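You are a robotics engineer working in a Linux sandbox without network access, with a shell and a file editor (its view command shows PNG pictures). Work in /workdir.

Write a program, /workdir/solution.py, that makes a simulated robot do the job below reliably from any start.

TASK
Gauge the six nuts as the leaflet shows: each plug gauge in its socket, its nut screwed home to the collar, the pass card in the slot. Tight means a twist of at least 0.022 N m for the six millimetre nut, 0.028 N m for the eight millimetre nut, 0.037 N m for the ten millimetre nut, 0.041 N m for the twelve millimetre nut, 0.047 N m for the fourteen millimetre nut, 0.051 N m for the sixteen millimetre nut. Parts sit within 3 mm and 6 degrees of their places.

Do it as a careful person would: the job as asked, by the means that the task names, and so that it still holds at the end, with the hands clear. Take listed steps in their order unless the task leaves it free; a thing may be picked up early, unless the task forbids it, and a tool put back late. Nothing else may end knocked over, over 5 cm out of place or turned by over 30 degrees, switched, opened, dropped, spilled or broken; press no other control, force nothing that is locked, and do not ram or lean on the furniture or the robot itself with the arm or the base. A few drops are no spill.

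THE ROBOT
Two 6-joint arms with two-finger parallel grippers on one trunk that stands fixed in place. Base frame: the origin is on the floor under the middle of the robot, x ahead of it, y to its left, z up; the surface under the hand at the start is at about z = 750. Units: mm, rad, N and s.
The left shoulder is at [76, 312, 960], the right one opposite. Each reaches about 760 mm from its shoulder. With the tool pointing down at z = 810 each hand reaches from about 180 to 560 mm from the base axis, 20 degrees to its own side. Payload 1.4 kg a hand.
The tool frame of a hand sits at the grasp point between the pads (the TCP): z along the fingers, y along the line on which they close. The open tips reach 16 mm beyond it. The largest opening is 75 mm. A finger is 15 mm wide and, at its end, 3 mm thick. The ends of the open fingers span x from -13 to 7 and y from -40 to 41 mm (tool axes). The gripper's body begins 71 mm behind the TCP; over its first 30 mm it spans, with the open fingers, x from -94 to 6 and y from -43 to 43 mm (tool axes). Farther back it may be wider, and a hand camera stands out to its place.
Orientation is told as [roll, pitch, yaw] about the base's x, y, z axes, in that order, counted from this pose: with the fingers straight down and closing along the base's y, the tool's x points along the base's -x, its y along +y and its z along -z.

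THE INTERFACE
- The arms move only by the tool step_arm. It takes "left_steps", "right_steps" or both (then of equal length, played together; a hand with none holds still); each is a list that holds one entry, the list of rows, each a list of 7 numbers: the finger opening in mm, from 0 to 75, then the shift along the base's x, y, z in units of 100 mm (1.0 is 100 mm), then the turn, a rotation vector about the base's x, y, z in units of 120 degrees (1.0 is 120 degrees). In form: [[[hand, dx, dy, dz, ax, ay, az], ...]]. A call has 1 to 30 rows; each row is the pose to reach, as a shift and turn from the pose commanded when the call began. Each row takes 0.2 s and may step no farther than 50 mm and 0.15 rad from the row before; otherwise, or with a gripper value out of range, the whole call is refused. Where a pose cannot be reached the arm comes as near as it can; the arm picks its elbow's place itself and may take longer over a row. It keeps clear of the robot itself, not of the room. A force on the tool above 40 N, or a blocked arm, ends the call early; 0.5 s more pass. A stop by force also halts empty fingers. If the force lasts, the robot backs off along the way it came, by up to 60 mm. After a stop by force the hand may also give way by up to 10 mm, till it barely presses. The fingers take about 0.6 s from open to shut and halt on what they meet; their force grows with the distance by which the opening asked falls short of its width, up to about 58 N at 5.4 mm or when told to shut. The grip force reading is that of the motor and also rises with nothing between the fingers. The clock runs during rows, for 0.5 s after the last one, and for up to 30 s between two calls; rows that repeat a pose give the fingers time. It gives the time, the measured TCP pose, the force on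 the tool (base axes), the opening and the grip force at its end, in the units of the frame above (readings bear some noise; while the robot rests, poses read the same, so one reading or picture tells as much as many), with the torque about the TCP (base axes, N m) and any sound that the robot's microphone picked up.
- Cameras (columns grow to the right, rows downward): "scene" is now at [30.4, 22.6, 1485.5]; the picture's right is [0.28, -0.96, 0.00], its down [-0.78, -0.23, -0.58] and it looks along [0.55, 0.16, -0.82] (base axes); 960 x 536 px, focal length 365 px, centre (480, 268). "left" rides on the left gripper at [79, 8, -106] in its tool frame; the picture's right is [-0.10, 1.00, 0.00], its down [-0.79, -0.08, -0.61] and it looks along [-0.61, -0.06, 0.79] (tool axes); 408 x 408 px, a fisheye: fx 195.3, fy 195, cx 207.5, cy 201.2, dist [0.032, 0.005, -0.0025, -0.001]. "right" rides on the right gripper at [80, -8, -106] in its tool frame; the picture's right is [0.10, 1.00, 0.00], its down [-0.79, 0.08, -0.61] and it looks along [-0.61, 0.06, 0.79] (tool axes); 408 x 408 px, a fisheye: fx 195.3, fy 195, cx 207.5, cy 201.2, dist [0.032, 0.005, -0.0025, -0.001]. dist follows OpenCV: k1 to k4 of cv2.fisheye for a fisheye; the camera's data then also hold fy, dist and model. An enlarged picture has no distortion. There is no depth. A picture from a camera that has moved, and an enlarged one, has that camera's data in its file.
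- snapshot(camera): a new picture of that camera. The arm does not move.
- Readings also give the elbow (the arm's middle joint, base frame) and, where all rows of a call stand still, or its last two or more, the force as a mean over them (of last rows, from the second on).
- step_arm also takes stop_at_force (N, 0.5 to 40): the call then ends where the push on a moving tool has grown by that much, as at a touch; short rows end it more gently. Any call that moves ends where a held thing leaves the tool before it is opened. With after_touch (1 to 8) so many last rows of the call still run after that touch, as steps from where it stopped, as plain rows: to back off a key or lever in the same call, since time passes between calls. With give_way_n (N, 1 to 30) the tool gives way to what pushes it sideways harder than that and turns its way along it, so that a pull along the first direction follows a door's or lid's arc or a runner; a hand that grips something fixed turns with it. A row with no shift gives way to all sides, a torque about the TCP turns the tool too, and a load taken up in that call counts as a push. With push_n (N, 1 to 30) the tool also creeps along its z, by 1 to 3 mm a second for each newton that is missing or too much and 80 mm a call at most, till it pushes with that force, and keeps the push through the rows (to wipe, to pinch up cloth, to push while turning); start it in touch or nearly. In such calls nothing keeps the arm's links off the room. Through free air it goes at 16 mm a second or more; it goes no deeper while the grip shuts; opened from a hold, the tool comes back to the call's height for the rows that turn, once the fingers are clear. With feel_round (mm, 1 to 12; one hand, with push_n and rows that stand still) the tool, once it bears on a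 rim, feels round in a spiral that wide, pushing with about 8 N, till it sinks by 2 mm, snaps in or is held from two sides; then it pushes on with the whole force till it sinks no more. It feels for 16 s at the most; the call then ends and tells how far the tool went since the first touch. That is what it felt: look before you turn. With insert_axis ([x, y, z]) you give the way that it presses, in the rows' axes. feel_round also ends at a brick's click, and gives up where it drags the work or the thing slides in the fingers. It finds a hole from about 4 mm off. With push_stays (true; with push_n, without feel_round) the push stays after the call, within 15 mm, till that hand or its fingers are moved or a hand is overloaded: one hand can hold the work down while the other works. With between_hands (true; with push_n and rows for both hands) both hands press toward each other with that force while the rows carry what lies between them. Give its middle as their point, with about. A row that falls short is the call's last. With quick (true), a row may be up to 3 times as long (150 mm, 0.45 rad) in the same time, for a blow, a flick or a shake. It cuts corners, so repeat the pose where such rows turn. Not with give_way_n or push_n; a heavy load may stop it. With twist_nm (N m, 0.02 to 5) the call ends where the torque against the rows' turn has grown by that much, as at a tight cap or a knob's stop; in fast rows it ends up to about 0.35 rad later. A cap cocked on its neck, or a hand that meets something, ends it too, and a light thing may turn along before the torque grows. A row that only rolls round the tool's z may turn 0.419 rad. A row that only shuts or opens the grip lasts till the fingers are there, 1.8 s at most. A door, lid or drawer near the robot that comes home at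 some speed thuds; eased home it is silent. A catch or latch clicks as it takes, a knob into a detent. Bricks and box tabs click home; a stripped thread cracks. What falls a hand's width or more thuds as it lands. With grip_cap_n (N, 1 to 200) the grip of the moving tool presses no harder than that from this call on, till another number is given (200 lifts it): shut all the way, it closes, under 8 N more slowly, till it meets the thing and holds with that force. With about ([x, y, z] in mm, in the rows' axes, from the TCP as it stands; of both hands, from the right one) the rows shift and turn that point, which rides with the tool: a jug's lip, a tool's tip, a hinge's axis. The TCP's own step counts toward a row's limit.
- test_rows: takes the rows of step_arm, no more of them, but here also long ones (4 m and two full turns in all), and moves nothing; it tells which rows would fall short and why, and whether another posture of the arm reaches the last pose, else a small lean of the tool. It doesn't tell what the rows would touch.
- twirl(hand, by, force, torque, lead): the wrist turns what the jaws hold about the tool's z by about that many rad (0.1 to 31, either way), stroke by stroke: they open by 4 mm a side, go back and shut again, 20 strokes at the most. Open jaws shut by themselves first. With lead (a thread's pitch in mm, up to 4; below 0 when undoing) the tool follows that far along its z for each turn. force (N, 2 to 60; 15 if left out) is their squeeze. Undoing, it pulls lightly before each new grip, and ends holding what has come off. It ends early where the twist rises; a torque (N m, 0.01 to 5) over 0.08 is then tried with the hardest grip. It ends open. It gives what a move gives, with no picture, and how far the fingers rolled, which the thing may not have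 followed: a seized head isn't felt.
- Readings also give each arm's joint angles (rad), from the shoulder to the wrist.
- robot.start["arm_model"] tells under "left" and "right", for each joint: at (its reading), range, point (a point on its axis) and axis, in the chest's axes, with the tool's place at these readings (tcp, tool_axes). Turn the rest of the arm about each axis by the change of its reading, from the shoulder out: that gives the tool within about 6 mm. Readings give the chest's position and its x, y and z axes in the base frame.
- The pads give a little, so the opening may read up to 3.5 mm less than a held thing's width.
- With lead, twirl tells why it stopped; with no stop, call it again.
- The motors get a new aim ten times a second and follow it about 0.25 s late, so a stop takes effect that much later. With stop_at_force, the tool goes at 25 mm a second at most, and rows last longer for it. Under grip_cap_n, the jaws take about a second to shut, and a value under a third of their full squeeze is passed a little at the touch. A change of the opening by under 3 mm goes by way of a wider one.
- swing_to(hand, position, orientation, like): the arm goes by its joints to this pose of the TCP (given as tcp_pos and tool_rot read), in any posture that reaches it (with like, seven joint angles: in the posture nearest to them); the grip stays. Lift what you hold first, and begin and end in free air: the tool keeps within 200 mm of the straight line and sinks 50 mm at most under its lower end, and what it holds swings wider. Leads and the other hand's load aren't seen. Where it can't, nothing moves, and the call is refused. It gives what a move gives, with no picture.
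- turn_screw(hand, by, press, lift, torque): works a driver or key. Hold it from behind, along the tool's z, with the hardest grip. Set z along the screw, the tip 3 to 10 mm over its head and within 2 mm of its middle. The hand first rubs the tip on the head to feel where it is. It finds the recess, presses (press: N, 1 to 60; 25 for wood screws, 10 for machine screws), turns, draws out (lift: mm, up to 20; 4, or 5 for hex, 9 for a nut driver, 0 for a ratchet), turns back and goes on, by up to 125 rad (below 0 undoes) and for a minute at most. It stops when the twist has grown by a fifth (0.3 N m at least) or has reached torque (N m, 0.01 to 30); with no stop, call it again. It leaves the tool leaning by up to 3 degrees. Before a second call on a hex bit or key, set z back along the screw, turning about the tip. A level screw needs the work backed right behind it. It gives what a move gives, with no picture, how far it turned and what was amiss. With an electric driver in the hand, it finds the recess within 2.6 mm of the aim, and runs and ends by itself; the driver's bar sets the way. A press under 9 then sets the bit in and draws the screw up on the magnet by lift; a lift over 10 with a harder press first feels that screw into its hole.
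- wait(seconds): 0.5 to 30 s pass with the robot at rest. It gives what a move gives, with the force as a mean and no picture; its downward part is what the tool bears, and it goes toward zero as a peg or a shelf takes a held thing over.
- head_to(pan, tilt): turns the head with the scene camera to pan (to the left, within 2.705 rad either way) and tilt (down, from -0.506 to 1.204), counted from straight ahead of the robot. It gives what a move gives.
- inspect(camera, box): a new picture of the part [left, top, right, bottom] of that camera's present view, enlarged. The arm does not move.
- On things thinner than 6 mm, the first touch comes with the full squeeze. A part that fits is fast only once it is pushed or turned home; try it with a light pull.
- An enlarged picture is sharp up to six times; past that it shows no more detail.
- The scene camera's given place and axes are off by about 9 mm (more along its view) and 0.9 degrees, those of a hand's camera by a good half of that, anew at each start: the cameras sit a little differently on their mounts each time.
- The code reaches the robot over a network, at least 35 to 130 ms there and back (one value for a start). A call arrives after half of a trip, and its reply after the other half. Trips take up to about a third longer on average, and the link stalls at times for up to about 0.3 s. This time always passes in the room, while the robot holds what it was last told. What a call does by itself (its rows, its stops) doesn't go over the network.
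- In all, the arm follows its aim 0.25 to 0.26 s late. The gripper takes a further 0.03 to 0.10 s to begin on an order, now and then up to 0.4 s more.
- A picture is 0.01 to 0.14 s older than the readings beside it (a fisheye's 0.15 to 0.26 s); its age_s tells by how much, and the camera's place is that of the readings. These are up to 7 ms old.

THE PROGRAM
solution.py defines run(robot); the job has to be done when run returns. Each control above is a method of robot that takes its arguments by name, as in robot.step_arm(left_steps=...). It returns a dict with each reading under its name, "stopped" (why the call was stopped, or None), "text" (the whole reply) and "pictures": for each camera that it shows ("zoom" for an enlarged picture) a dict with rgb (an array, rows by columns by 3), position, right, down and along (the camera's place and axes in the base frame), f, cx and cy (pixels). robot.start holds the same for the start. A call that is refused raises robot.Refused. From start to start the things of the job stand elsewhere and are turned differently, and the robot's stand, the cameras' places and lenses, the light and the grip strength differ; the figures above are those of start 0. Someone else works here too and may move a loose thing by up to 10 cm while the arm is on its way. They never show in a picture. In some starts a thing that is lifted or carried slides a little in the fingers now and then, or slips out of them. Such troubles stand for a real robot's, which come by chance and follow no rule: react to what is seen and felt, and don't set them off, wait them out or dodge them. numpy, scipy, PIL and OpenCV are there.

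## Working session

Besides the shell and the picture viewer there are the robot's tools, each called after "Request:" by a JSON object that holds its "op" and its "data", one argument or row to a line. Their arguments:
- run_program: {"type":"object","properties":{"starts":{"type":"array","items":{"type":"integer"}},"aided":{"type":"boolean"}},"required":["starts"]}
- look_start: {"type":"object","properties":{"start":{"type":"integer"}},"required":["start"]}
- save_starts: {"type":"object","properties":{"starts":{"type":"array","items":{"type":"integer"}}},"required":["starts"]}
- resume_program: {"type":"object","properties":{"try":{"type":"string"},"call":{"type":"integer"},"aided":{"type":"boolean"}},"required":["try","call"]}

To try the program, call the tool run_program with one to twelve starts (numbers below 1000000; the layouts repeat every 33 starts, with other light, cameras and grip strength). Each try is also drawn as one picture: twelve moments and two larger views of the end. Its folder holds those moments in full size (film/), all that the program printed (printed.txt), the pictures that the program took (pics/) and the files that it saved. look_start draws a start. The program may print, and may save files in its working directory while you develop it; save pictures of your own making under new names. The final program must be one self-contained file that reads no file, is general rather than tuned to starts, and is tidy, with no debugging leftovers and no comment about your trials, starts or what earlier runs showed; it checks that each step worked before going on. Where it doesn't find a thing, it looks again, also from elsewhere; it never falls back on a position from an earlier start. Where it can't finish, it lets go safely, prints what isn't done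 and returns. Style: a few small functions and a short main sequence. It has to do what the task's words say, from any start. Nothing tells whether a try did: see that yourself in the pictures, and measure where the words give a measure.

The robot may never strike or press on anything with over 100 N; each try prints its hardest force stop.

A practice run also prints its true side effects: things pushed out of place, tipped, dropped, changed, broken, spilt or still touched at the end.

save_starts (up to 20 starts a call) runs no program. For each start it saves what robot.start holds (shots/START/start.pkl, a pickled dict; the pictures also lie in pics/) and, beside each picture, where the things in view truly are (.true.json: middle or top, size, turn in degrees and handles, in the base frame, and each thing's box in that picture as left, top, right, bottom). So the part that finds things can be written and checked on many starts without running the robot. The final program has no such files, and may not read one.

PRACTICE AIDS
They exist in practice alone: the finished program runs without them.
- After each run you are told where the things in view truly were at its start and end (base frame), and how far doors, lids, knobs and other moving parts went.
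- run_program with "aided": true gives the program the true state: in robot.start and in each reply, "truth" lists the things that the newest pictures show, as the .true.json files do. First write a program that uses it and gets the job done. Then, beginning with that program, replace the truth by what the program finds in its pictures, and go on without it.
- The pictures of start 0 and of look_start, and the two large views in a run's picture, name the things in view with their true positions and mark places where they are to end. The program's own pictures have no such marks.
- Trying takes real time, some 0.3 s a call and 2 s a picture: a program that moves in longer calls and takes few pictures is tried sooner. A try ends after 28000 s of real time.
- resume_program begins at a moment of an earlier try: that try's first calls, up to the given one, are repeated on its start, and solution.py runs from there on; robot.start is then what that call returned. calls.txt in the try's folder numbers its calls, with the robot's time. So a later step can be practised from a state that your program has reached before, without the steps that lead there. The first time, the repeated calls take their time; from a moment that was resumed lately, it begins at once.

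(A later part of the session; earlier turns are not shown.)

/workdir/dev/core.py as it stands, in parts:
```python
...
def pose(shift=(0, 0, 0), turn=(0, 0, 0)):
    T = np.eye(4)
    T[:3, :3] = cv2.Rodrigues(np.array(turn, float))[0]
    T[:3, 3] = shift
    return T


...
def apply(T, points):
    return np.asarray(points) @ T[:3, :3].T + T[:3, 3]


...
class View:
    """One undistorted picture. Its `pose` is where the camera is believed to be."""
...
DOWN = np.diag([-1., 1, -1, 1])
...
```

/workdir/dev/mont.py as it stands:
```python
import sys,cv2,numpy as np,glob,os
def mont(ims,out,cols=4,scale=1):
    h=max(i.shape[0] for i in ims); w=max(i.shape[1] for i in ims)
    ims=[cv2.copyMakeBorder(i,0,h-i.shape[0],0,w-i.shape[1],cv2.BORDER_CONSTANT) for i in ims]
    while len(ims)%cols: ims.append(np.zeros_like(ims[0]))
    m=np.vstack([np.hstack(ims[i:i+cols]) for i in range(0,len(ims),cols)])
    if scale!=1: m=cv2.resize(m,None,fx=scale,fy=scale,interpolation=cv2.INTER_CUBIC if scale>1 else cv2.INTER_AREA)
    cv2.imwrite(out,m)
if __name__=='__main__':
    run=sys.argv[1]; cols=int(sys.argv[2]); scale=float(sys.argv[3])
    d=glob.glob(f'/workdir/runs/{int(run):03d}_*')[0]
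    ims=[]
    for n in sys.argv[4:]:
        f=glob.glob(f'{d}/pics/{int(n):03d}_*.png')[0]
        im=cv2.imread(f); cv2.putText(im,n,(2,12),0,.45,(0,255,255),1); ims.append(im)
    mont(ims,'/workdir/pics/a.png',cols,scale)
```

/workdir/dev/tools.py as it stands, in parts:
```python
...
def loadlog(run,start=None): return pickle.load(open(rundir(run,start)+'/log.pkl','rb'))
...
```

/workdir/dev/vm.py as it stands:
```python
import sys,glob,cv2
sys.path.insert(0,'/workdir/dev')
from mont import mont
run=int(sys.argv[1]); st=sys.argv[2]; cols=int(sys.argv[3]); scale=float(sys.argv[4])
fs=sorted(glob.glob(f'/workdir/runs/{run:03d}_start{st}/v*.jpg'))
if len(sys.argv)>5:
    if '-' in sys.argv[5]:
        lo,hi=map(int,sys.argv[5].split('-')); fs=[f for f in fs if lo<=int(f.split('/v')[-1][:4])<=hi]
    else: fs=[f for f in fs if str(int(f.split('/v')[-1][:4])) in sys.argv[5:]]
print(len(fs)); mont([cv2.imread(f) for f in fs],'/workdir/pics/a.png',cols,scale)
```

Request:
{"op": "run_program", "data": {
  "starts": [99,101,105,108],
  "aided": true
}}

```text
start 99: the program ran to its end; ended at 350 s after 345 calls; force stops 0; side effects: none; picture: runs/012_start99/film.png
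truly, at the start (base frame, mm): white plug gauge middle [509.0, 216.0, 793.0], turned -70.0 degrees; yellow plug gauge middle [406.0, 179.0, 794.0], turned -70.0 degrees; red plug gauge middle [458.0, 197.0, 795.0], turned -70.0 degrees; green plug gauge middle [490.0, 269.0, 795.0], turned -70.0 degrees; blue plug gauge middle [387.0, 231.0, 796.0], turned -70.0 degrees; purple plug gauge middle [439.0, 250.0, 796.0], turned -70.0 degrees; green pass card middle [347.0, 187.0, 787.0], turned -70.0 degrees; six millimetre nut middle [450.0, -294.0, 762.0], turned 41.0 degrees; eight millimetre nut middle [506.0, -230.0, 765.0], turned -105.0 degrees; ten millimetre nut middle [538.0, -240.0, 768.0], turned -87.0 degrees; twelve millimetre nut middle [429.0, -246.0, 771.0], turned -87.0 degrees; fourteen millimetre nut middle [494.0, -280.0, 774.0], turned -77.0 degrees; sixteen millimetre nut middle [541.0, -292.0, 777.0], turned -87.0 degrees; first off tray middle [485.0, -269.0, 758.0], turned -87.0 degrees; wooden gauge holder middle [425.0, 215.0, 763.0], turned -70.0 degrees; leaflet middle [718.0, 46.0, 883.0], turned -94.0 degrees
truly, at the end (base frame, mm): white plug gauge middle [466.0, 90.0, 795.0], turned -90.0 degrees; yellow plug gauge middle [466.0, 35.0, 795.0], turned -89.0 degrees; red plug gauge middle [466.0, -20.0, 796.0], turned -91.0 degrees; green plug gauge middle [526.0, 90.0, 796.0], turned -90.0 degrees; blue plug gauge middle [526.0, 35.0, 797.0], turned -91.0 degrees; purple plug gauge middle [526.0, -20.0, 797.0], turned -91.0 degrees; green pass card middle [347.0, 187.0, 787.0], turned -70.0 degrees; six millimetre nut middle [450.0, -294.0, 762.0], turned 41.0 degrees; eight millimetre nut middle [506.0, -230.0, 765.0], turned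 -105.0 degrees; ten millimetre nut middle [538.0, -240.0, 768.0], turned -87.0 degrees; twelve millimetre nut middle [429.0, -246.0, 771.0], turned -87.0 degrees; fourteen millimetre nut middle [494.0, -280.0, 774.0], turned -77.0 degrees; sixteen millimetre nut middle [541.0, -292.0, 777.0], turned -87.0 degrees; wooden gauge holder middle [424.0, 215.0, 763.0], turned -70.0 degrees; leaflet middle [718.0, 46.0, 883.0], turned -94.0 degrees; small open cardboard box middle [503.0, -543.0, 867.0], turned 90.0 degrees
CK setup 19; CK g16 126; CK g14 171; CK g12 216; CK g10 262; CK g8 301; CK g6 345; calls 345 real 447

start 101: the program ran to its end; ended at 319 s after 319 calls; force stops 0; side effects: none; picture: runs/012_start101/film.png
truly, at the start (base frame, mm): white plug gauge middle [561.0, 125.0, 793.0], turned -87.0 degrees; yellow plug gauge middle [451.0, 118.0, 794.0], turned -87.0 degrees; red plug gauge middle [506.0, 122.0, 795.0], turned -87.0 degrees; green plug gauge middle [558.0, 181.0, 795.0], turned -87.0 degrees; blue plug gauge middle [448.0, 174.0, 796.0], turned -87.0 degrees; purple plug gauge middle [503.0, 178.0, 796.0], turned -87.0 degrees; green pass card middle [398.0, 143.0, 787.0], turned -87.0 degrees; six millimetre nut middle [317.0, -388.0, 762.0], turned 162.0 degrees; eight millimetre nut middle [392.0, -322.0, 765.0], turned 109.0 degrees; ten millimetre nut middle [442.0, -298.0, 768.0], turned 38.0 degrees; twelve millimetre nut middle [323.0, -340.0, 771.0], turned 149.0 degrees; fourteen millimetre nut middle [351.0, -378.0, 774.0], turned -95.0 degrees; sixteen millimetre nut middle [434.0, -343.0, 777.0], turned -77.0 degrees; first off tray middle [374.0, -330.0, 758.0], turned -77.0 degrees;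 leaflet middle [717.0, -179.0, 883.0], turned -90.0 degrees; wooden gauge holder middle [480.0, 148.0, 763.0], turned -87.0 degrees
truly, at the end (base frame, mm): white plug gauge middle [466.0, -10.0, 795.0], turned -91.0 degrees; yellow plug gauge middle [466.0, -65.0, 795.0], turned -91.0 degrees; red plug gauge middle [466.0, -120.0, 796.0], turned -90.0 degrees; green plug gauge middle [526.0, -10.0, 796.0], turned -150.0 degrees; blue plug gauge middle [526.0, -65.0, 797.0], turned -150.0 degrees; purple plug gauge middle [526.0, -120.0, 797.0], turned -150.0 degrees; green pass card middle [398.0, 143.0, 787.0], turned -87.0 degrees; six millimetre nut middle [317.0, -388.0, 762.0], turned 162.0 degrees; eight millimetre nut middle [392.0, -322.0, 765.0], turned 109.0 degrees; ten millimetre nut middle [442.0, -298.0, 768.0], turned 38.0 degrees; twelve millimetre nut middle [323.0, -340.0, 771.0], turned 149.0 degrees; fourteen millimetre nut middle [351.0, -378.0, 774.0], turned -95.0 degrees; sixteen millimetre nut middle [434.0, -343.0, 777.0], turned -77.0 degrees; wooden gauge holder middle [479.0, 148.0, 763.0], turned -87.0 degrees; leaflet middle [717.0, -179.0, 883.0], turned -90.0 degrees; first off tray middle [374.0, -330.0, 758.0], turned -77.0 degrees
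CK setup 19; CK g16 71; CK g14 128; CK g12 182; CK g10 231; CK g8 272; CK g6 319; calls 319 real 413

start 105: the program ran to its end; ended at 42 s after 22 calls; force stops 0; side effects: none; picture: runs/012_start105/film.png
truly, at the start (base frame, mm): white plug gauge middle [551.0, 44.0, 793.0], turned -101.0 degrees; yellow plug gauge middle [443.0, 65.0, 794.0], turned -101.0 degrees; red plug gauge middle [497.0, 54.0, 795.0], turned -101.0 degrees; green plug gauge middle [562.0, 99.0, 795.0], turned -101.0 degrees; blue plug gauge middle [454.0, 120.0, 796.0], turned -101.0 degrees; purple plug gauge middle [508.0, 109.0, 796.0], turned -101.0 degrees; green pass card middle [397.0, 102.0, 787.0], turned -101.0 degrees; six millimetre nut middle [438.0, -411.0, 762.0], turned 105.0 degrees; eight millimetre nut middle [518.0, -382.0, 765.0], turned -126.0 degrees; ten millimetre nut middle [563.0, -415.0, 768.0], turned -126.0 degrees; twelve millimetre nut middle [446.0, -359.0, 771.0], turned -61.0 degrees; fourteen millimetre nut middle [488.0, -424.0, 774.0], turned -126.0 degrees; sixteen millimetre nut middle [532.0, -457.0, 777.0], turned -126.0 degrees; first off tray middle [503.0, -403.0, 758.0], turned -126.0 degrees; small open cardboard box middle [553.0, -693.0, 867.0], turned 90.0 degrees; wooden gauge holder middle [478.0, 86.0, 763.0], turned -101.0 degrees
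truly, at the end (base frame, mm): white plug gauge middle [551.0, 44.0, 793.0], turned -101.0 degrees; yellow plug gauge middle [443.0, 65.0, 794.0], turned -101.0 degrees; red plug gauge middle [497.0, 54.0, 795.0], turned -101.0 degrees; green plug gauge middle [562.0, 99.0, 795.0], turned -101.0 degrees; blue plug gauge middle [454.0, 120.0, 796.0], turned -101.0 degrees; purple plug gauge middle [508.0, 109.0, 796.0], turned -101.0 degrees; green pass card middle [397.0, 102.0, 787.0], turned -101.0 degrees; six millimetre nut middle [438.0, -411.0, 762.0], turned 105.0 degrees; eight millimetre nut middle [518.0, -382.0, 765.0], turned -126.0 degrees; ten millimetre nut middle [563.0, -415.0, 768.0], turned -126.0 degrees; twelve millimetre nut middle [446.0, -359.0, 771.0], turned -61.0 degrees; fourteen millimetre nut middle [488.0, -424.0, 774.0], turned -126.0 degrees; sixteen millimetre nut middle [532.0, -457.0, 777.0], turned -126.0 degrees; wooden gauge holder middle [478.0, 86.0, 763.0], turned -101.0 degrees; leaflet middle [785.0, -187.0, 883.0], turned -92.0 degrees; parts scoop middle [850.0, 330.0, 771.0], turned 90.0 degrees
CK setup 19; EXC 22 Trouble('the holder is not where it was')
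calls 22 real 47

start 108: the program ran to its end; ended at 329 s after 325 calls; force stops 0; side effects: fo plug8 is still touched; picture: runs/012_start108/film.png
truly, at the start (base frame, mm): white plug gauge middle [594.0, 161.0, 793.0], turned -120.0 degrees; yellow plug gauge middle [499.0, 216.0, 794.0], turned -120.0 degrees; red plug gauge middle [547.0, 189.0, 795.0], turned -120.0 degrees; green plug gauge middle [622.0, 209.0, 795.0], turned -120.0 degrees; blue plug gauge middle [527.0, 265.0, 796.0], turned -120.0 degrees; purple plug gauge middle [575.0, 237.0, 796.0], turned -120.0 degrees; green pass card middle [468.0, 267.0, 787.0], turned -120.0 degrees; six millimetre nut middle [420.0, -234.0, 762.0], turned -100.0 degrees; eight millimetre nut middle [483.0, -193.0, 765.0], turned -100.0 degrees; ten millimetre nut middle [537.0, -203.0, 768.0], turned -100.0 degrees; twelve millimetre nut middle [416.0, -181.0, 771.0], turned 129.0 degrees; fourteen millimetre nut middle [474.0, -244.0, 774.0], turned -100.0 degrees; sixteen millimetre nut middle [544.0, -249.0, 777.0], turned 18.0 degrees; small open cardboard box middle [553.0, -543.0, 867.0], turned 90.0 degrees; first off tray middle [478.0, -219.0, 758.0], turned -100.0 degrees; wooden gauge holder middle [539.0, 225.0, 763.0], turned -120.0 degrees
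truly, at the end (base frame, mm): white plug gauge middle [594.0, 161.0, 793.0], turned -120.0 degrees; yellow plug gauge middle [516.0, 35.0, 808.0], turned -150.0 degrees; red plug gauge middle [516.0, -20.0, 796.0], turned -150.0 degrees; green plug gauge middle [576.0, 90.0, 796.0], turned -150.0 degrees; blue plug gauge middle [576.0, 35.0, 797.0], turned -150.0 degrees; purple plug gauge middle [576.0, -20.0, 797.0], turned 150.0 degrees; green pass card middle [468.0, 267.0, 787.0], turned -120.0 degrees; six millimetre nut middle [420.0, -234.0, 762.0], turned -100.0 degrees; eight millimetre nut middle [483.0, -193.0, 765.0], turned -100.0 degrees; ten millimetre nut middle [537.0, -203.0, 768.0], turned -100.0 degrees; twelve millimetre nut middle [416.0, -181.0, 771.0], turned 129.0 degrees; fourteen millimetre nut middle [474.0, -244.0, 774.0], turned -100.0 degrees; sixteen millimetre nut middle [544.0, -249.0, 777.0], turned 18.0 degrees; wooden gauge holder middle [539.0, 225.0, 763.0], turned -120.0 degrees; leaflet middle [787.0, 32.0, 883.0], turned -88.0 degrees; first off tray middle [478.0, -219.0, 758.0], turned -100.0 degrees
CK setup 19; CK g16 64; CK g14 111; CK g12 160; CK g10 207; EXC 325 Trouble('the M8 gauge does not go in')
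calls 325 real 429
```

```bash
cd /workdir/runs; head -75 012_start99/dbg.txt | cut -c1-190; echo; cat 012_start105/dbg.txt | head -8; echo; awk '$1>=207' 012_start108/dbg.txt | head -50 | cut -c1-190
```

```text
2   grip (50,) gap 49.9 [-0.7 -0.5 0.1 -0.5 -0.0 -0.3]
5   grip (50,) gap 51.0 [0.5 0.3 -0.3 0.3 -0.0 -0.0]
14   sight l fixture [-11.3 -7.7 0.6 -1.7 -2.8 0.1] q0.87
18   sight r fixture [-1.5 -6.5 -0.0 1.6 -0.7 -1.7] q0.97
19 PLAN M16 gauge left lean 28 merit 13 t 26.8
22   sight l holder [-3.6 -1.6 -0.1 0.5 0.1 -0.3] q0.81
22     refit M16 gauge q0.89 [-0.0 -0.1 -0.0 -0.2 -0.0 -0.5] at [448.9 242.8 796.0] true [439.0, 250.0, 796.0] yaw -70.0 tilt 0
24   settle 2 [-0.2 0.5 -0.8 -0.1 0.1 -0.2] trim [3.0 4.8 1.3 -1.1 0.9 -2.3]
26   sight l holder [0.3 1.2 -1.1 -0.1 -0.1 0.1] q0.91
26     refit M16 gauge q0.88 [0.2 -0.1 0.0 0.1 -0.0 0.4] at [448.8 242.7 796.0] true [439.0, 250.0, 796.0] yaw -70.0 tilt 0
28   settle 1 [0.7 0.7 -0.2 0.2 -0.4 0.3] trim [2.0 4.5 1.9 -7.2 1.8 -2.3]
29   grip (0, 25) gap 20.7 [-0.9 -0.0 -1.4 0.1 0.2 -0.3]
32   rise 35 [-4.2 0.5 -7.8 0.1 1.1 -0.0] gap 20.7
35     refit M16 gauge q0.90 [-0.9 -1.1 -1.0 0.2 0.2 0.7] at [533.5 -29.9 929.3] true [526.0, -22.0, 924.0] yaw -90.0 tilt 5
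35   sight l fixture [-0.2 -0.7 -1.4 -0.3 -0.0 0.2] q0.93 inhand [-0.9 -1.1 -1.0 0.2 0.2 0.7]
40   settle 5 [-0.2 -0.3 0.4 0.2 0.1 -0.1] trim [1.7 -4.3 -15.8 -0.6 -1.7 -1.8]
42     refit M16 gauge q0.75 [-1.4 1.4 -0.1 0.1 3.6 0.1] at [533.4 -27.1 823.6] true [527.0, -19.0, 825.0] yaw -90.0 tilt 0
42   sight l fixture [3.0 0.1 3.4 -0.1 0.2 0.0] q0.92 inhand [-1.4 1.4 -0.1 0.1 3.6 0.1]
49   settle 7 [1.3 -1.0 4.0 -0.5 -0.3 -0.2] trim [1.4 3.0 -13.4 -4.4 4.9 1.9]
60   lower 11 [4.3 -3.0 22.9 -0.8 -1.2 -0.1] lag [0.5 0.6 -10.4]
61   rise 8 [-1.7 0.8 -5.8 0.3 0.6 -0.0] gap 20.7
64   settle 3 [0.1 0.1 -0.5 0.2 0.1 -0.0] trim [-0.0 -10.6 -12.5 -4.6 2.1 1.5]
66     refit M16 gauge q0.84 [0.6 0.2 -0.0 -0.1 -0.0 0.2] at [533.5 -27.9 826.9] true [526.0, -20.0, 829.0] yaw -91.0 tilt 4
66   sight l fixture [0.4 -0.0 0.4 -0.1 -0.1 0.0] q0.91 inhand [0.6 0.2 -0.0 -0.1 -0.0 0.2]
68   settle 2 [-0.3 -0.6 -0.5 -0.2 0.1 -0.3] trim [1.1 -12.1 -5.8 -10.1 -0.6 -0.8]
78   lower 10 [0.4 -0.1 21.2 -0.3 -0.5 -0.0] lag [4.3 -1.7 -3.1]
79   rise 10 [-2.4 1.9 -6.4 0.6 0.7 0.0] gap 20.7
81   settle 2 [0.5 0.1 -0.8 0.0 -0.2 -0.0] trim [0.7 -17.1 -3.6 -14.4 2.3 2.6]
83     refit M16 gauge q0.80 [1.6 -0.4 1.1 -0.1 -3.2 0.1] at [532.9 -27.7 828.3] true [526.0, -20.0, 829.0] yaw -91.0 tilt 4
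83   sight l fixture [-0.1 0.3 0.0 -0.0 0.0 -0.0] q0.92 inhand [1.6 -0.4 1.1 -0.1 -3.2 0.1]
86   settle 3 [0.6 0.4 0.6 0.3 0.1 0.0] trim [-1.2 -6.9 -2.3 -10.6 3.3 4.5]
97   lower 11 [-0.1 0.4 20.2 -0.4 -0.5 0.4] lag [3.6 -2.2 -7.1]
98   rise 11 [-1.5 1.2 -8.7 0.3 0.4 0.3] gap 20.7
104   settle 6 [-0.0 -0.7 1.1 -0.2 0.1 -0.1] trim [-0.4 -11.5 -15.6 -0.2 -2.3 0.3]
106     refit M16 gauge q0.95 [0.9 0.2 0.9 -0.1 -1.9 0.0] at [532.8 -28.6 830.0] true [526.0, -21.0, 830.0] yaw -91.0 tilt 1
106   sight l fixture [-0.1 0.0 0.1 -0.0 -0.0 -0.0] q0.94 inhand [0.9 0.2 0.9 -0.1 -1.9 0.0]
108   settle 2 [0.3 -0.2 0.8 -0.0 0.0 0.0] trim [-3.1 -5.8 -6.4 -8.0 0.5 0.3]
119   lower 11 [0.2 0.6 0.3 -0.0 -0.3 -0.1] lag [2.8 -2.8 3.3]
121   grip (35.36,) gap 35.8 [1.0 -0.7 0.2 -0.1 -0.2 0.0]
124   rise 30 [-0.5 -0.0 -2.2 -0.0 -0.1 -0.1] gap 35.8
126   sight l fixture [-0.1 -0.3 -0.3 -0.0 -0.0 -0.0] q0.95
126     refit M16 gauge q0.80 [-0.2 0.3 -0.1 0.2 -0.3 -0.3] at [532.6 -27.7 796.9] true [526.0, -20.0, 797.0] yaw -91.0 tilt 0
126 PLAN M14 gauge left lean 24 merit 14 t 138.1
129   sight l holder [-2.2 -1.0 2.1 0.4 -0.0 -0.1] q0.94
129     refit M14 gauge q0.90 [-0.1 0.1 0.0 0.0 0.1 0.4] at [397.0 224.9 796.0] true [387.0, 231.0, 796.0] yaw -70.0 tilt 0
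131   settle 2 [1.3 0.2 0.9 0.1 -0.1 0.1] trim [-1.2 -0.3 0.8 1.7 0.8 1.3]
133   sight l holder [-0.5 -0.4 -1.1 0.1 0.0 0.0] q0.88
133     refit M14 gauge q0.89 [-0.1 -0.1 0.0 -0.0 0.0 0.4] at [396.9 225.0 796.0] true [387.0, 231.0, 796.0] yaw -70.0 tilt 0
140   settle 6 [0.1 -0.1 0.4 -0.1 0.0 0.1] trim [-3.7 -6.4 -6.6 10.1 4.6 0.7]
141   grip (0, 25) gap 18.7 [0.5 -0.1 1.3 0.3 -0.1 -0.2]
144   rise 35 [-1.9 0.5 -2.0 0.1 0.2 -0.0] gap 18.7
147     refit M14 gauge q0.95 [1.3 0.0 0.4 -0.3 -1.4 0.4] at [534.3 28.0 935.1] true [527.0, 36.0, 935.0] yaw -90.0 tilt 5
147   sight l fixture [1.7 0.1 0.9 -0.2 0.2 0.0] q0.90 inhand [1.3 0.0 0.4 -0.3 -1.4 0.4]
148   settle 1 [-0.3 0.8 0.4 0.1 -0.1 0.1] trim [-0.9 -4.5 -6.0 -2.9 4.6 1.9]
150     refit M14 gauge q0.96 [-0.2 -0.1 -0.2 -0.0 -0.2 0.3] at [532.7 27.5 829.4] true [525.0, 35.0, 829.0] yaw -91.0 tilt 1
150   sight l fixture [-0.4 -0.5 -1.1 -0.1 -0.0 0.1] q0.95 inhand [-0.2 -0.1 -0.2 -0.0 -0.2 0.3]
153   settle 3 [0.2 -0.1 -0.7 0.3 0.1 0.1] trim [-1.5 -0.1 -10.3 -0.6 -0.2 1.1]
164   lower 11 [-0.7 -0.7 0.5 -0.4 -0.3 -0.0] lag [2.1 -1.4 -3.0]
166   grip (33.04,) gap 32.7 [0.3 -0.4 0.0 -0.1 -0.1 0.0]
169   rise 30 [-0.2 0.1 -2.8 0.1 0.0 -0.0] gap 32.7
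171   sight l fixture [0.3 1.0 0.1 -0.1 -0.1 -0.0] q0.94
171     refit M14 gauge q0.86 [-0.1 0.2 0.0 0.2 -0.2 -0.1] at [533.4 27.1 797.0] true [526.0, 35.0, 797.0] yaw -91.0 tilt 0
171 PLAN M12 gauge left lean 24 merit 14 t 181.7
174   sight l holder [-0.4 0.6 0.6 0.2 0.1 -0.1] q0.87
174     refit M12 gauge q0.89 [-0.1 -0.1 0.0 -0.1 0.1 -0.3] at [500.8 260.8 795.4] true [490.0, 269.0, 795.0] yaw -70.0 tilt 0
176   settle 2 [0.3 0.4 0.9 0.1 -0.1 0.1] trim [-1.1 4.0 -6.5 3.4 -3.4 -3.8]
178   sight l holder [-0.3 -1.1 -0.3 0.1 -0.0 0.1] q0.76
178     refit M12 gauge q0.88 [-0.1 -0.1 0.0 -0.1 0.0 0.4] at [500.7 260.9 795.4] true [490.0, 269.0, 795.0] yaw -70.0 tilt 0
180   settle 1 [0.6 -0.7 0.6 0.1 0.3 -0.2] trim [0.7 6.4 -12.9 10.0 -3.7 -2.9]
181   grip (0, 25) gap 16.5 [1.2 0.3 0.0 -0.0 -0.2 0.0]
184   rise 35 [-1.0 0.1 -5.5 0.0 0.2 -0.3] gap 16.5
187     refit M12 gauge q0.95 [0.8 0.2 0.2 -0.1 -1.1 0.4] at [533.2 81.1 931.4] true [526.0, 89.0, 931.0] yaw -90.0 tilt 0
187   sight l fixture [1.4 -1.7 0.5 -0.2 -0.1 0.1] q0.86 inhand [0.8 0.2 0.2 -0.1 -1.1 0.4]
188   settle 1 [-0.8 -0.5 -0.3 -0.1 -0.2 0.4] trim [-0.4 -0.0 0.7 -9.4 -1.5 2.4]
190     refit M12 gauge q0.95 [-0.0 0.3 -0.5 -0.0 -0.2 0.1] at [534.2 81.4 826.7] true [527.0, 90.0, 827.0] yaw -90.0 tilt 1

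2   grip (50,) gap 51.0 [-0.6 -1.4 0.2 -0.3 -0.0 0.0]
5   grip (50,) gap 51.0 [-0.0 0.5 -0.1 0.0 -0.2 0.1]
14   sight l fixture [-4.8 -7.2 8.9 -0.2 0.3 0.9] q0.90
18   sight r fixture [6.6 -14.4 1.1 1.3 2.4 -1.0] q0.94
19 PLAN M16 gauge right lean 40 merit 12 t 35.7
22   sight FAILED the holder is not where it was
22 Traceback (most recent call last):
  File "/workdir/dev/hooks.py", line 64, in run

207   sight l fixture [-0.4 0.3 -0.6 0.0 0.1 -0.0] q0.93
207     refit M10 gauge q0.78 [-0.2 0.1 -0.3 -0.0 -0.1 0.3] at [516.8 -23.7 795.5] true [516.0, -20.0, 796.0] yaw -150.0 tilt 0
207 PLAN M8 gauge left lean 24 merit 13 t 216.9
210   sight l holder [0.7 0.9 -1.0 0.0 0.0 -0.1] q0.92
210     refit M8 gauge q0.85 [0.1 -0.2 0.0 0.0 0.1 -1.0] at [499.5 212.0 794.1] true [499.0, 216.0, 794.0] yaw -120.0 tilt 0
212   settle 2 [-0.5 0.3 1.3 0.1 0.0 0.2] trim [-3.1 -2.1 0.6 4.5 1.6 4.0]
214   sight l holder [-0.2 -1.8 -0.0 0.0 -0.1 0.1] q0.88
214     refit M8 gauge q0.86 [0.1 -0.2 0.0 0.1 -0.0 0.3] at [499.3 212.1 794.1] true [499.0, 216.0, 794.0] yaw -120.0 tilt 0
217   settle 2 [0.4 -0.5 -0.1 0.1 0.0 -0.1] trim [-3.1 2.5 4.5 -1.7 -1.7 4.5]
218   grip (0, 25) gap 12.5 [-0.7 -0.6 -0.1 -0.2 0.2 -0.0]
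221   rise 35 [-2.2 -0.1 -7.2 0.0 0.8 0.0] gap 12.5
224     refit M8 gauge q0.72 [0.5 0.7 -0.3 0.5 0.2 0.4] at [518.6 32.5 930.5] true [519.0, 36.0, 916.0] yaw -149.0 tilt 1
224   sight l fixture [0.8 -0.1 0.6 -0.0 -0.0 0.1] q0.90 inhand [0.5 0.7 -0.3 0.5 0.2 0.4]
231   settle 7 [4.4 -1.9 6.6 -0.6 -1.1 0.4] trim [1.1 40.0 29.1 40.0 1.4 0.6]
233     refit M8 gauge q0.84 [0.2 -0.1 -0.6 0.1 -0.3 0.0] at [523.3 28.2 834.0] true [523.0, 32.0, 820.0] yaw -149.0 tilt 0
233   sight l fixture [-2.2 0.3 -0.9 0.0 -0.2 -0.1] q0.89 inhand [0.2 -0.1 -0.6 0.1 -0.3 0.0]
240   settle 7 [5.0 -2.7 9.3 -1.0 -1.7 0.0] trim [2.5 40.0 30.4 40.0 -1.8 -5.1]
243   lower 3 [5.5 -2.6 39.1 -0.8 -1.3 -0.1] lag [-16.3 9.1 -32.4]
244   rise -8 [0.6 -0.2 8.0 0.2 0.2 -0.0] gap 12.0
251   settle 7 [4.7 -2.1 7.3 -0.9 -1.5 0.1] trim [2.5 40.0 33.7 40.0 0.4 1.3]
253     refit M8 gauge q0.84 [0.1 -0.3 -0.4 -0.0 0.2 0.0] at [523.0 28.4 833.2] true [523.0, 32.0, 820.0] yaw -150.0 tilt 1
253   sight l fixture [-0.3 0.5 0.2 -0.0 -0.1 -0.0] q0.91 inhand [0.1 -0.3 -0.4 -0.0 0.2 0.0]
260   settle 7 [4.7 -2.6 8.4 -0.9 -1.6 -0.1] trim [3.5 40.0 32.7 40.0 0.6 -0.3]
270   lower 10 [0.3 0.1 12.8 -0.3 -0.1 0.2] lag [-17.1 11.3 -40.7]
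272   rise 18 [-2.3 1.3 -14.5 0.3 0.7 0.2] gap 12.0
279   settle 7 [-1.9 1.8 0.7 0.3 0.6 0.2] trim [1.3 -4.4 3.5 -6.0 8.6 -5.4]
281     refit M8 gauge q0.75 [-1.6 0.5 -1.0 -0.1 3.5 -0.4] at [514.3 33.2 824.0] true [514.0, 37.0, 813.0] yaw -150.0 tilt 4
281   sight l fixture [1.6 -0.4 1.0 0.0 0.2 -0.0] q0.87 inhand [-1.6 0.5 -1.0 -0.1 3.5 -0.4]
288   settle 7 [-1.0 0.7 0.2 0.2 0.3 0.0] trim [0.6 -13.2 0.3 -40.0 1.9 -0.9]
300   lower 12 [1.7 -1.2 11.9 -0.1 -0.0 -0.1] lag [7.7 -3.4 -3.8]
302   rise 19 [0.5 -0.4 -0.4 0.2 0.3 -0.0] gap 12.0
308   settle 6 [1.2 -0.4 1.3 -0.1 -0.5 -0.2] trim [-0.9 -7.3 10.3 -19.2 2.6 -2.5]
310     refit M8 gauge q0.82 [-0.3 -0.3 0.1 -0.2 -0.2 0.5] at [518.0 30.9 827.4] true [516.0, 35.0, 815.0] yaw -150.0 tilt 1
310   sight l fixture [0.1 0.2 0.1 -0.0 0.1 0.0] q0.93 inhand [-0.3 -0.3 0.1 -0.2 -0.2 0.5]
312   settle 2 [0.5 -0.3 0.4 -0.1 -0.3 -0.2] trim [-1.0 0.1 2.2 -10.1 3.0 0.9]
323   lower 11 [1.0 -0.4 11.7 -0.2 -0.5 -0.1] lag [-1.3 -0.0 -12.4]
325   rise 19 [-0.0 0.3 -5.4 0.2 0.3 -0.0] gap 12.0
325 Traceback (most recent call last):
  File "/workdir/dev/hooks.py", line 64, in run
    try: main(rb)
         ~~~~^^^^
  File "solution.py", line 7, in run
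    core.place_gauge(arms,bench,size); checkpoint(rb,f'g{size}',(bench,arms))
    ~~~~~~~~~~~~~~~~^^^^^^^^^^^^^^^^^
  File "/workdir/dev/core.py", line 975, in place_gauge
    insert(arm, bench, target)
    ~~~~~~^^^^^^^^^^^^^^^^^^^^
  File "/workdir/dev/core.py", line 935, in insert
    raise Trouble(f"the {part.name} does not go in")
core.Trouble: the M8 gauge does not go in
```

```bash
cd /workdir; python3 dev/vm.py 12 99 4 0.6 14 35 42 66
```

```text
8
```

View /workdir/pics/a.png

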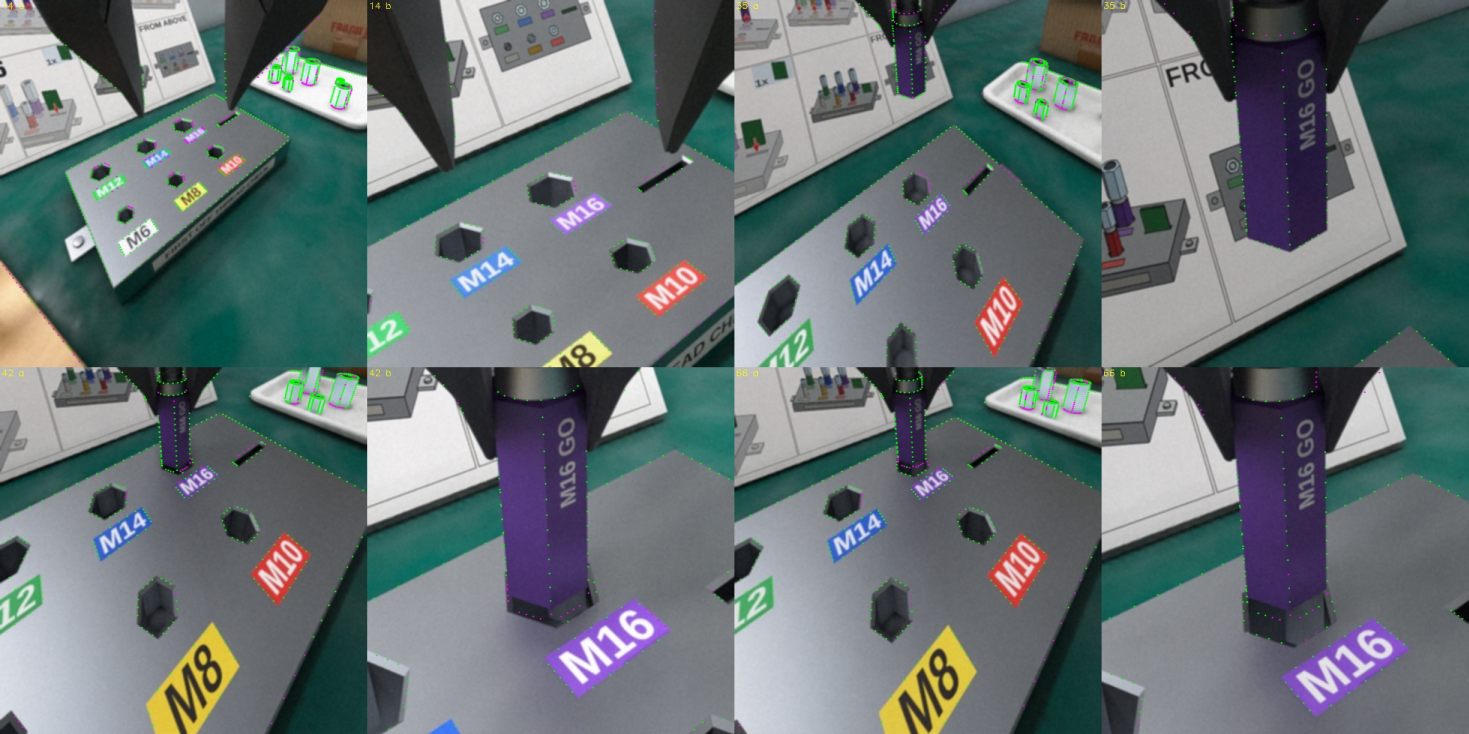

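```bash
cd /workdir/dev; cat > t_rest.py <<'E'
from tools import *
def rd(r,h): return pose(r[h+'_tcp_pos'],Rotation.from_euler('xyz',r[h+'_tool_rot']).as_rotvec())@DOWN
for st in (99,101):
  L=loadlog(12,st); cam={h:(inv(rd(L[0][2],h))@View(L[0][2]['pictures'][h]).pose)[:3,3] for h in('left','right')}
  o=[]
  for i,(n,k,r) in enumerate(L[:240]):
    if n=='step_arm': last=r; rows=len(k.get('left_steps',k.get('right_steps'))[0])
    if n=='inspect' and k['camera']!='scene':
        h=k['camera']; p=r['pictures']['zoom']; d=np.array(p['position'])-apply(rd(last,h),cam[h])
        o.append(f"{i}({rows}):{norm(d):.1f}")
  print(' '.join(o)); print(list(r.keys()) if n=='inspect' else '', [k for k in p if k!='rgb'],p.get('age_s'))
print([ (n,list(r.keys())) for n,k,r in L if n=='inspect'][0]); print(L[34][2]['text'])
E
python3 t_rest.py; sed -n 20,40p ../runs/012_start99/calls.txt | tr '\n' ';'
```

```text
3(3):0.3 6(3):0.5 13(19):0.5 14(19):0.5 17(19):0.6 18(19):0.6 21(14):0.6 22(14):0.3 25(2):0.7 26(2):0.7 34(15):2.1 35(15):2.5 41(2):0.2 42(2):0.2 65(2):0.4 66(2):0.4 82(2):0.3 83(2):0.3 105(2):0.2 106(2):0.2 125(2):0.4 126(2):0.4 128(14):0.3 129(14):0.3 132(2):0.4 133(2):0.4 146(14):0.5 147(14):0.6 149(5):0.4 150(5):0.4 170(2):0.4 171(2):0.4 173(12):0.2 174(12):0.2 177(2):0.6 178(2):0.5 186(12):0.5 187(12):0.5 189(5):0.4 190(5):0.7 215(2):0.5 216(2):0.5 218(9):0.5 219(9):0.5 222(2):0.7 223(2):0.7 231(13):0.7 232(13):0.8 234(5):0.2 235(5):0.2
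 ['position', 'right', 'down', 'along', 'f', 'cx', 'cy', 'age_s'] 0.183
3(3):0.5 6(3):0.3 13(22):0.6 14(22):0.6 17(16):1.1 18(16):1.1 21(17):0.5 22(17):0.5 25(2):0.4 26(2):0.4 36(15):0.3 37(15):0.3 42(2):0.2 43(2):0.2 70(2):0.6 71(2):0.6 73(14):0.4 74(14):0.4 77(2):0.3 78(2):0.3 86(15):0.4 87(15):0.4 92(2):1.1 93(2):1.2 107(2):0.4 108(2):0.4 127(2):0.6 128(2):0.6 130(14):1.0 131(14):1.1 134(2):0.5 135(2):0.2 149(15):0.6 150(15):0.6 153(2):0.5 154(2):0.4 181(2):0.8 182(2):0.8 184(9):0.5 185(9):0.5 189(2):0.5 190(2):0.5 203(14):0.5 204(14):0.6 208(2):0.3 209(2):0.3 230(2):0.3 231(2):0.3 233(12):0.6 234(12):0.8 237(2):0.3 238(2):0.3
 ['position', 'right', 'down', 'along', 'f', 'cx', 'cy', 'age_s'] 0.201
('inspect', ['stopped', 'text', '2.60 times; it has an f, cx and cy of its own', 'truth', 'pictures'])
t: 50.5
left_tcp_pos: [498.5, 178.4, 836.1]
left_tool_rot: [0.073, -0.684, 0.564]
left_wrist_force: [2.6, -2.1, -2.1]
left_torque: [0.03, 0.01, 0.0]
left_finger_gap: 20.7
left_gripper_force: 21.6
left_joint angles: [0.415, 0.607, 0.0, 1.677, 0.499, 2.171, 0.894]
left_elbow: [216.0, 230.9, 1177.2]
right_tcp_pos: [191.1, -473.8, 1004.8]
right_tool_rot: [0.021, 0.031, -0.017]
right_wrist_force: [-0.5, 1.1, -0.9]
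right_torque: [0.02, -0.03, -0.03]
right_finger_gap: 49.9
right_gripper_force: 0.0
right_joint angles: [-0.78, -0.058, 0.0, 1.789, 1.449, 1.576, -0.763]
right_elbow: [63.1, -302.9, 1224.0]
left joints allow a turn about the tool's z of: [2.967, -1.047]
chest position: [0.0, -0.1, 960.1]
chest axes: [[1.0, 0.0, 0.0], [0.0, 1.0, 0.0], [0.0, 0.0, 1.0]]
head pan, tilt: [-0.119, 1.0]
20 40.5 s step_arm;21 40.6 s inspect;22 40.6 s inspect;23 42.9 s step_arm;24 44.4 s step_arm;25 44.5 s inspect;26 44.6 s inspect;27 46.3 s step_arm;28 47.8 s step_arm;29 50.0 s step_arm;30 50.9 s step_arm;31 51.9 s step_arm;32 52.9 s step_arm;33 56.5 s step_arm;34 56.6 s inspect;35 56.7 s inspect;36 58.4 s step_arm;37 59.4 s step_arm;38 60.3 s step_arm;39 61.4 s step_arm;40 62.4 s step_arm;
```

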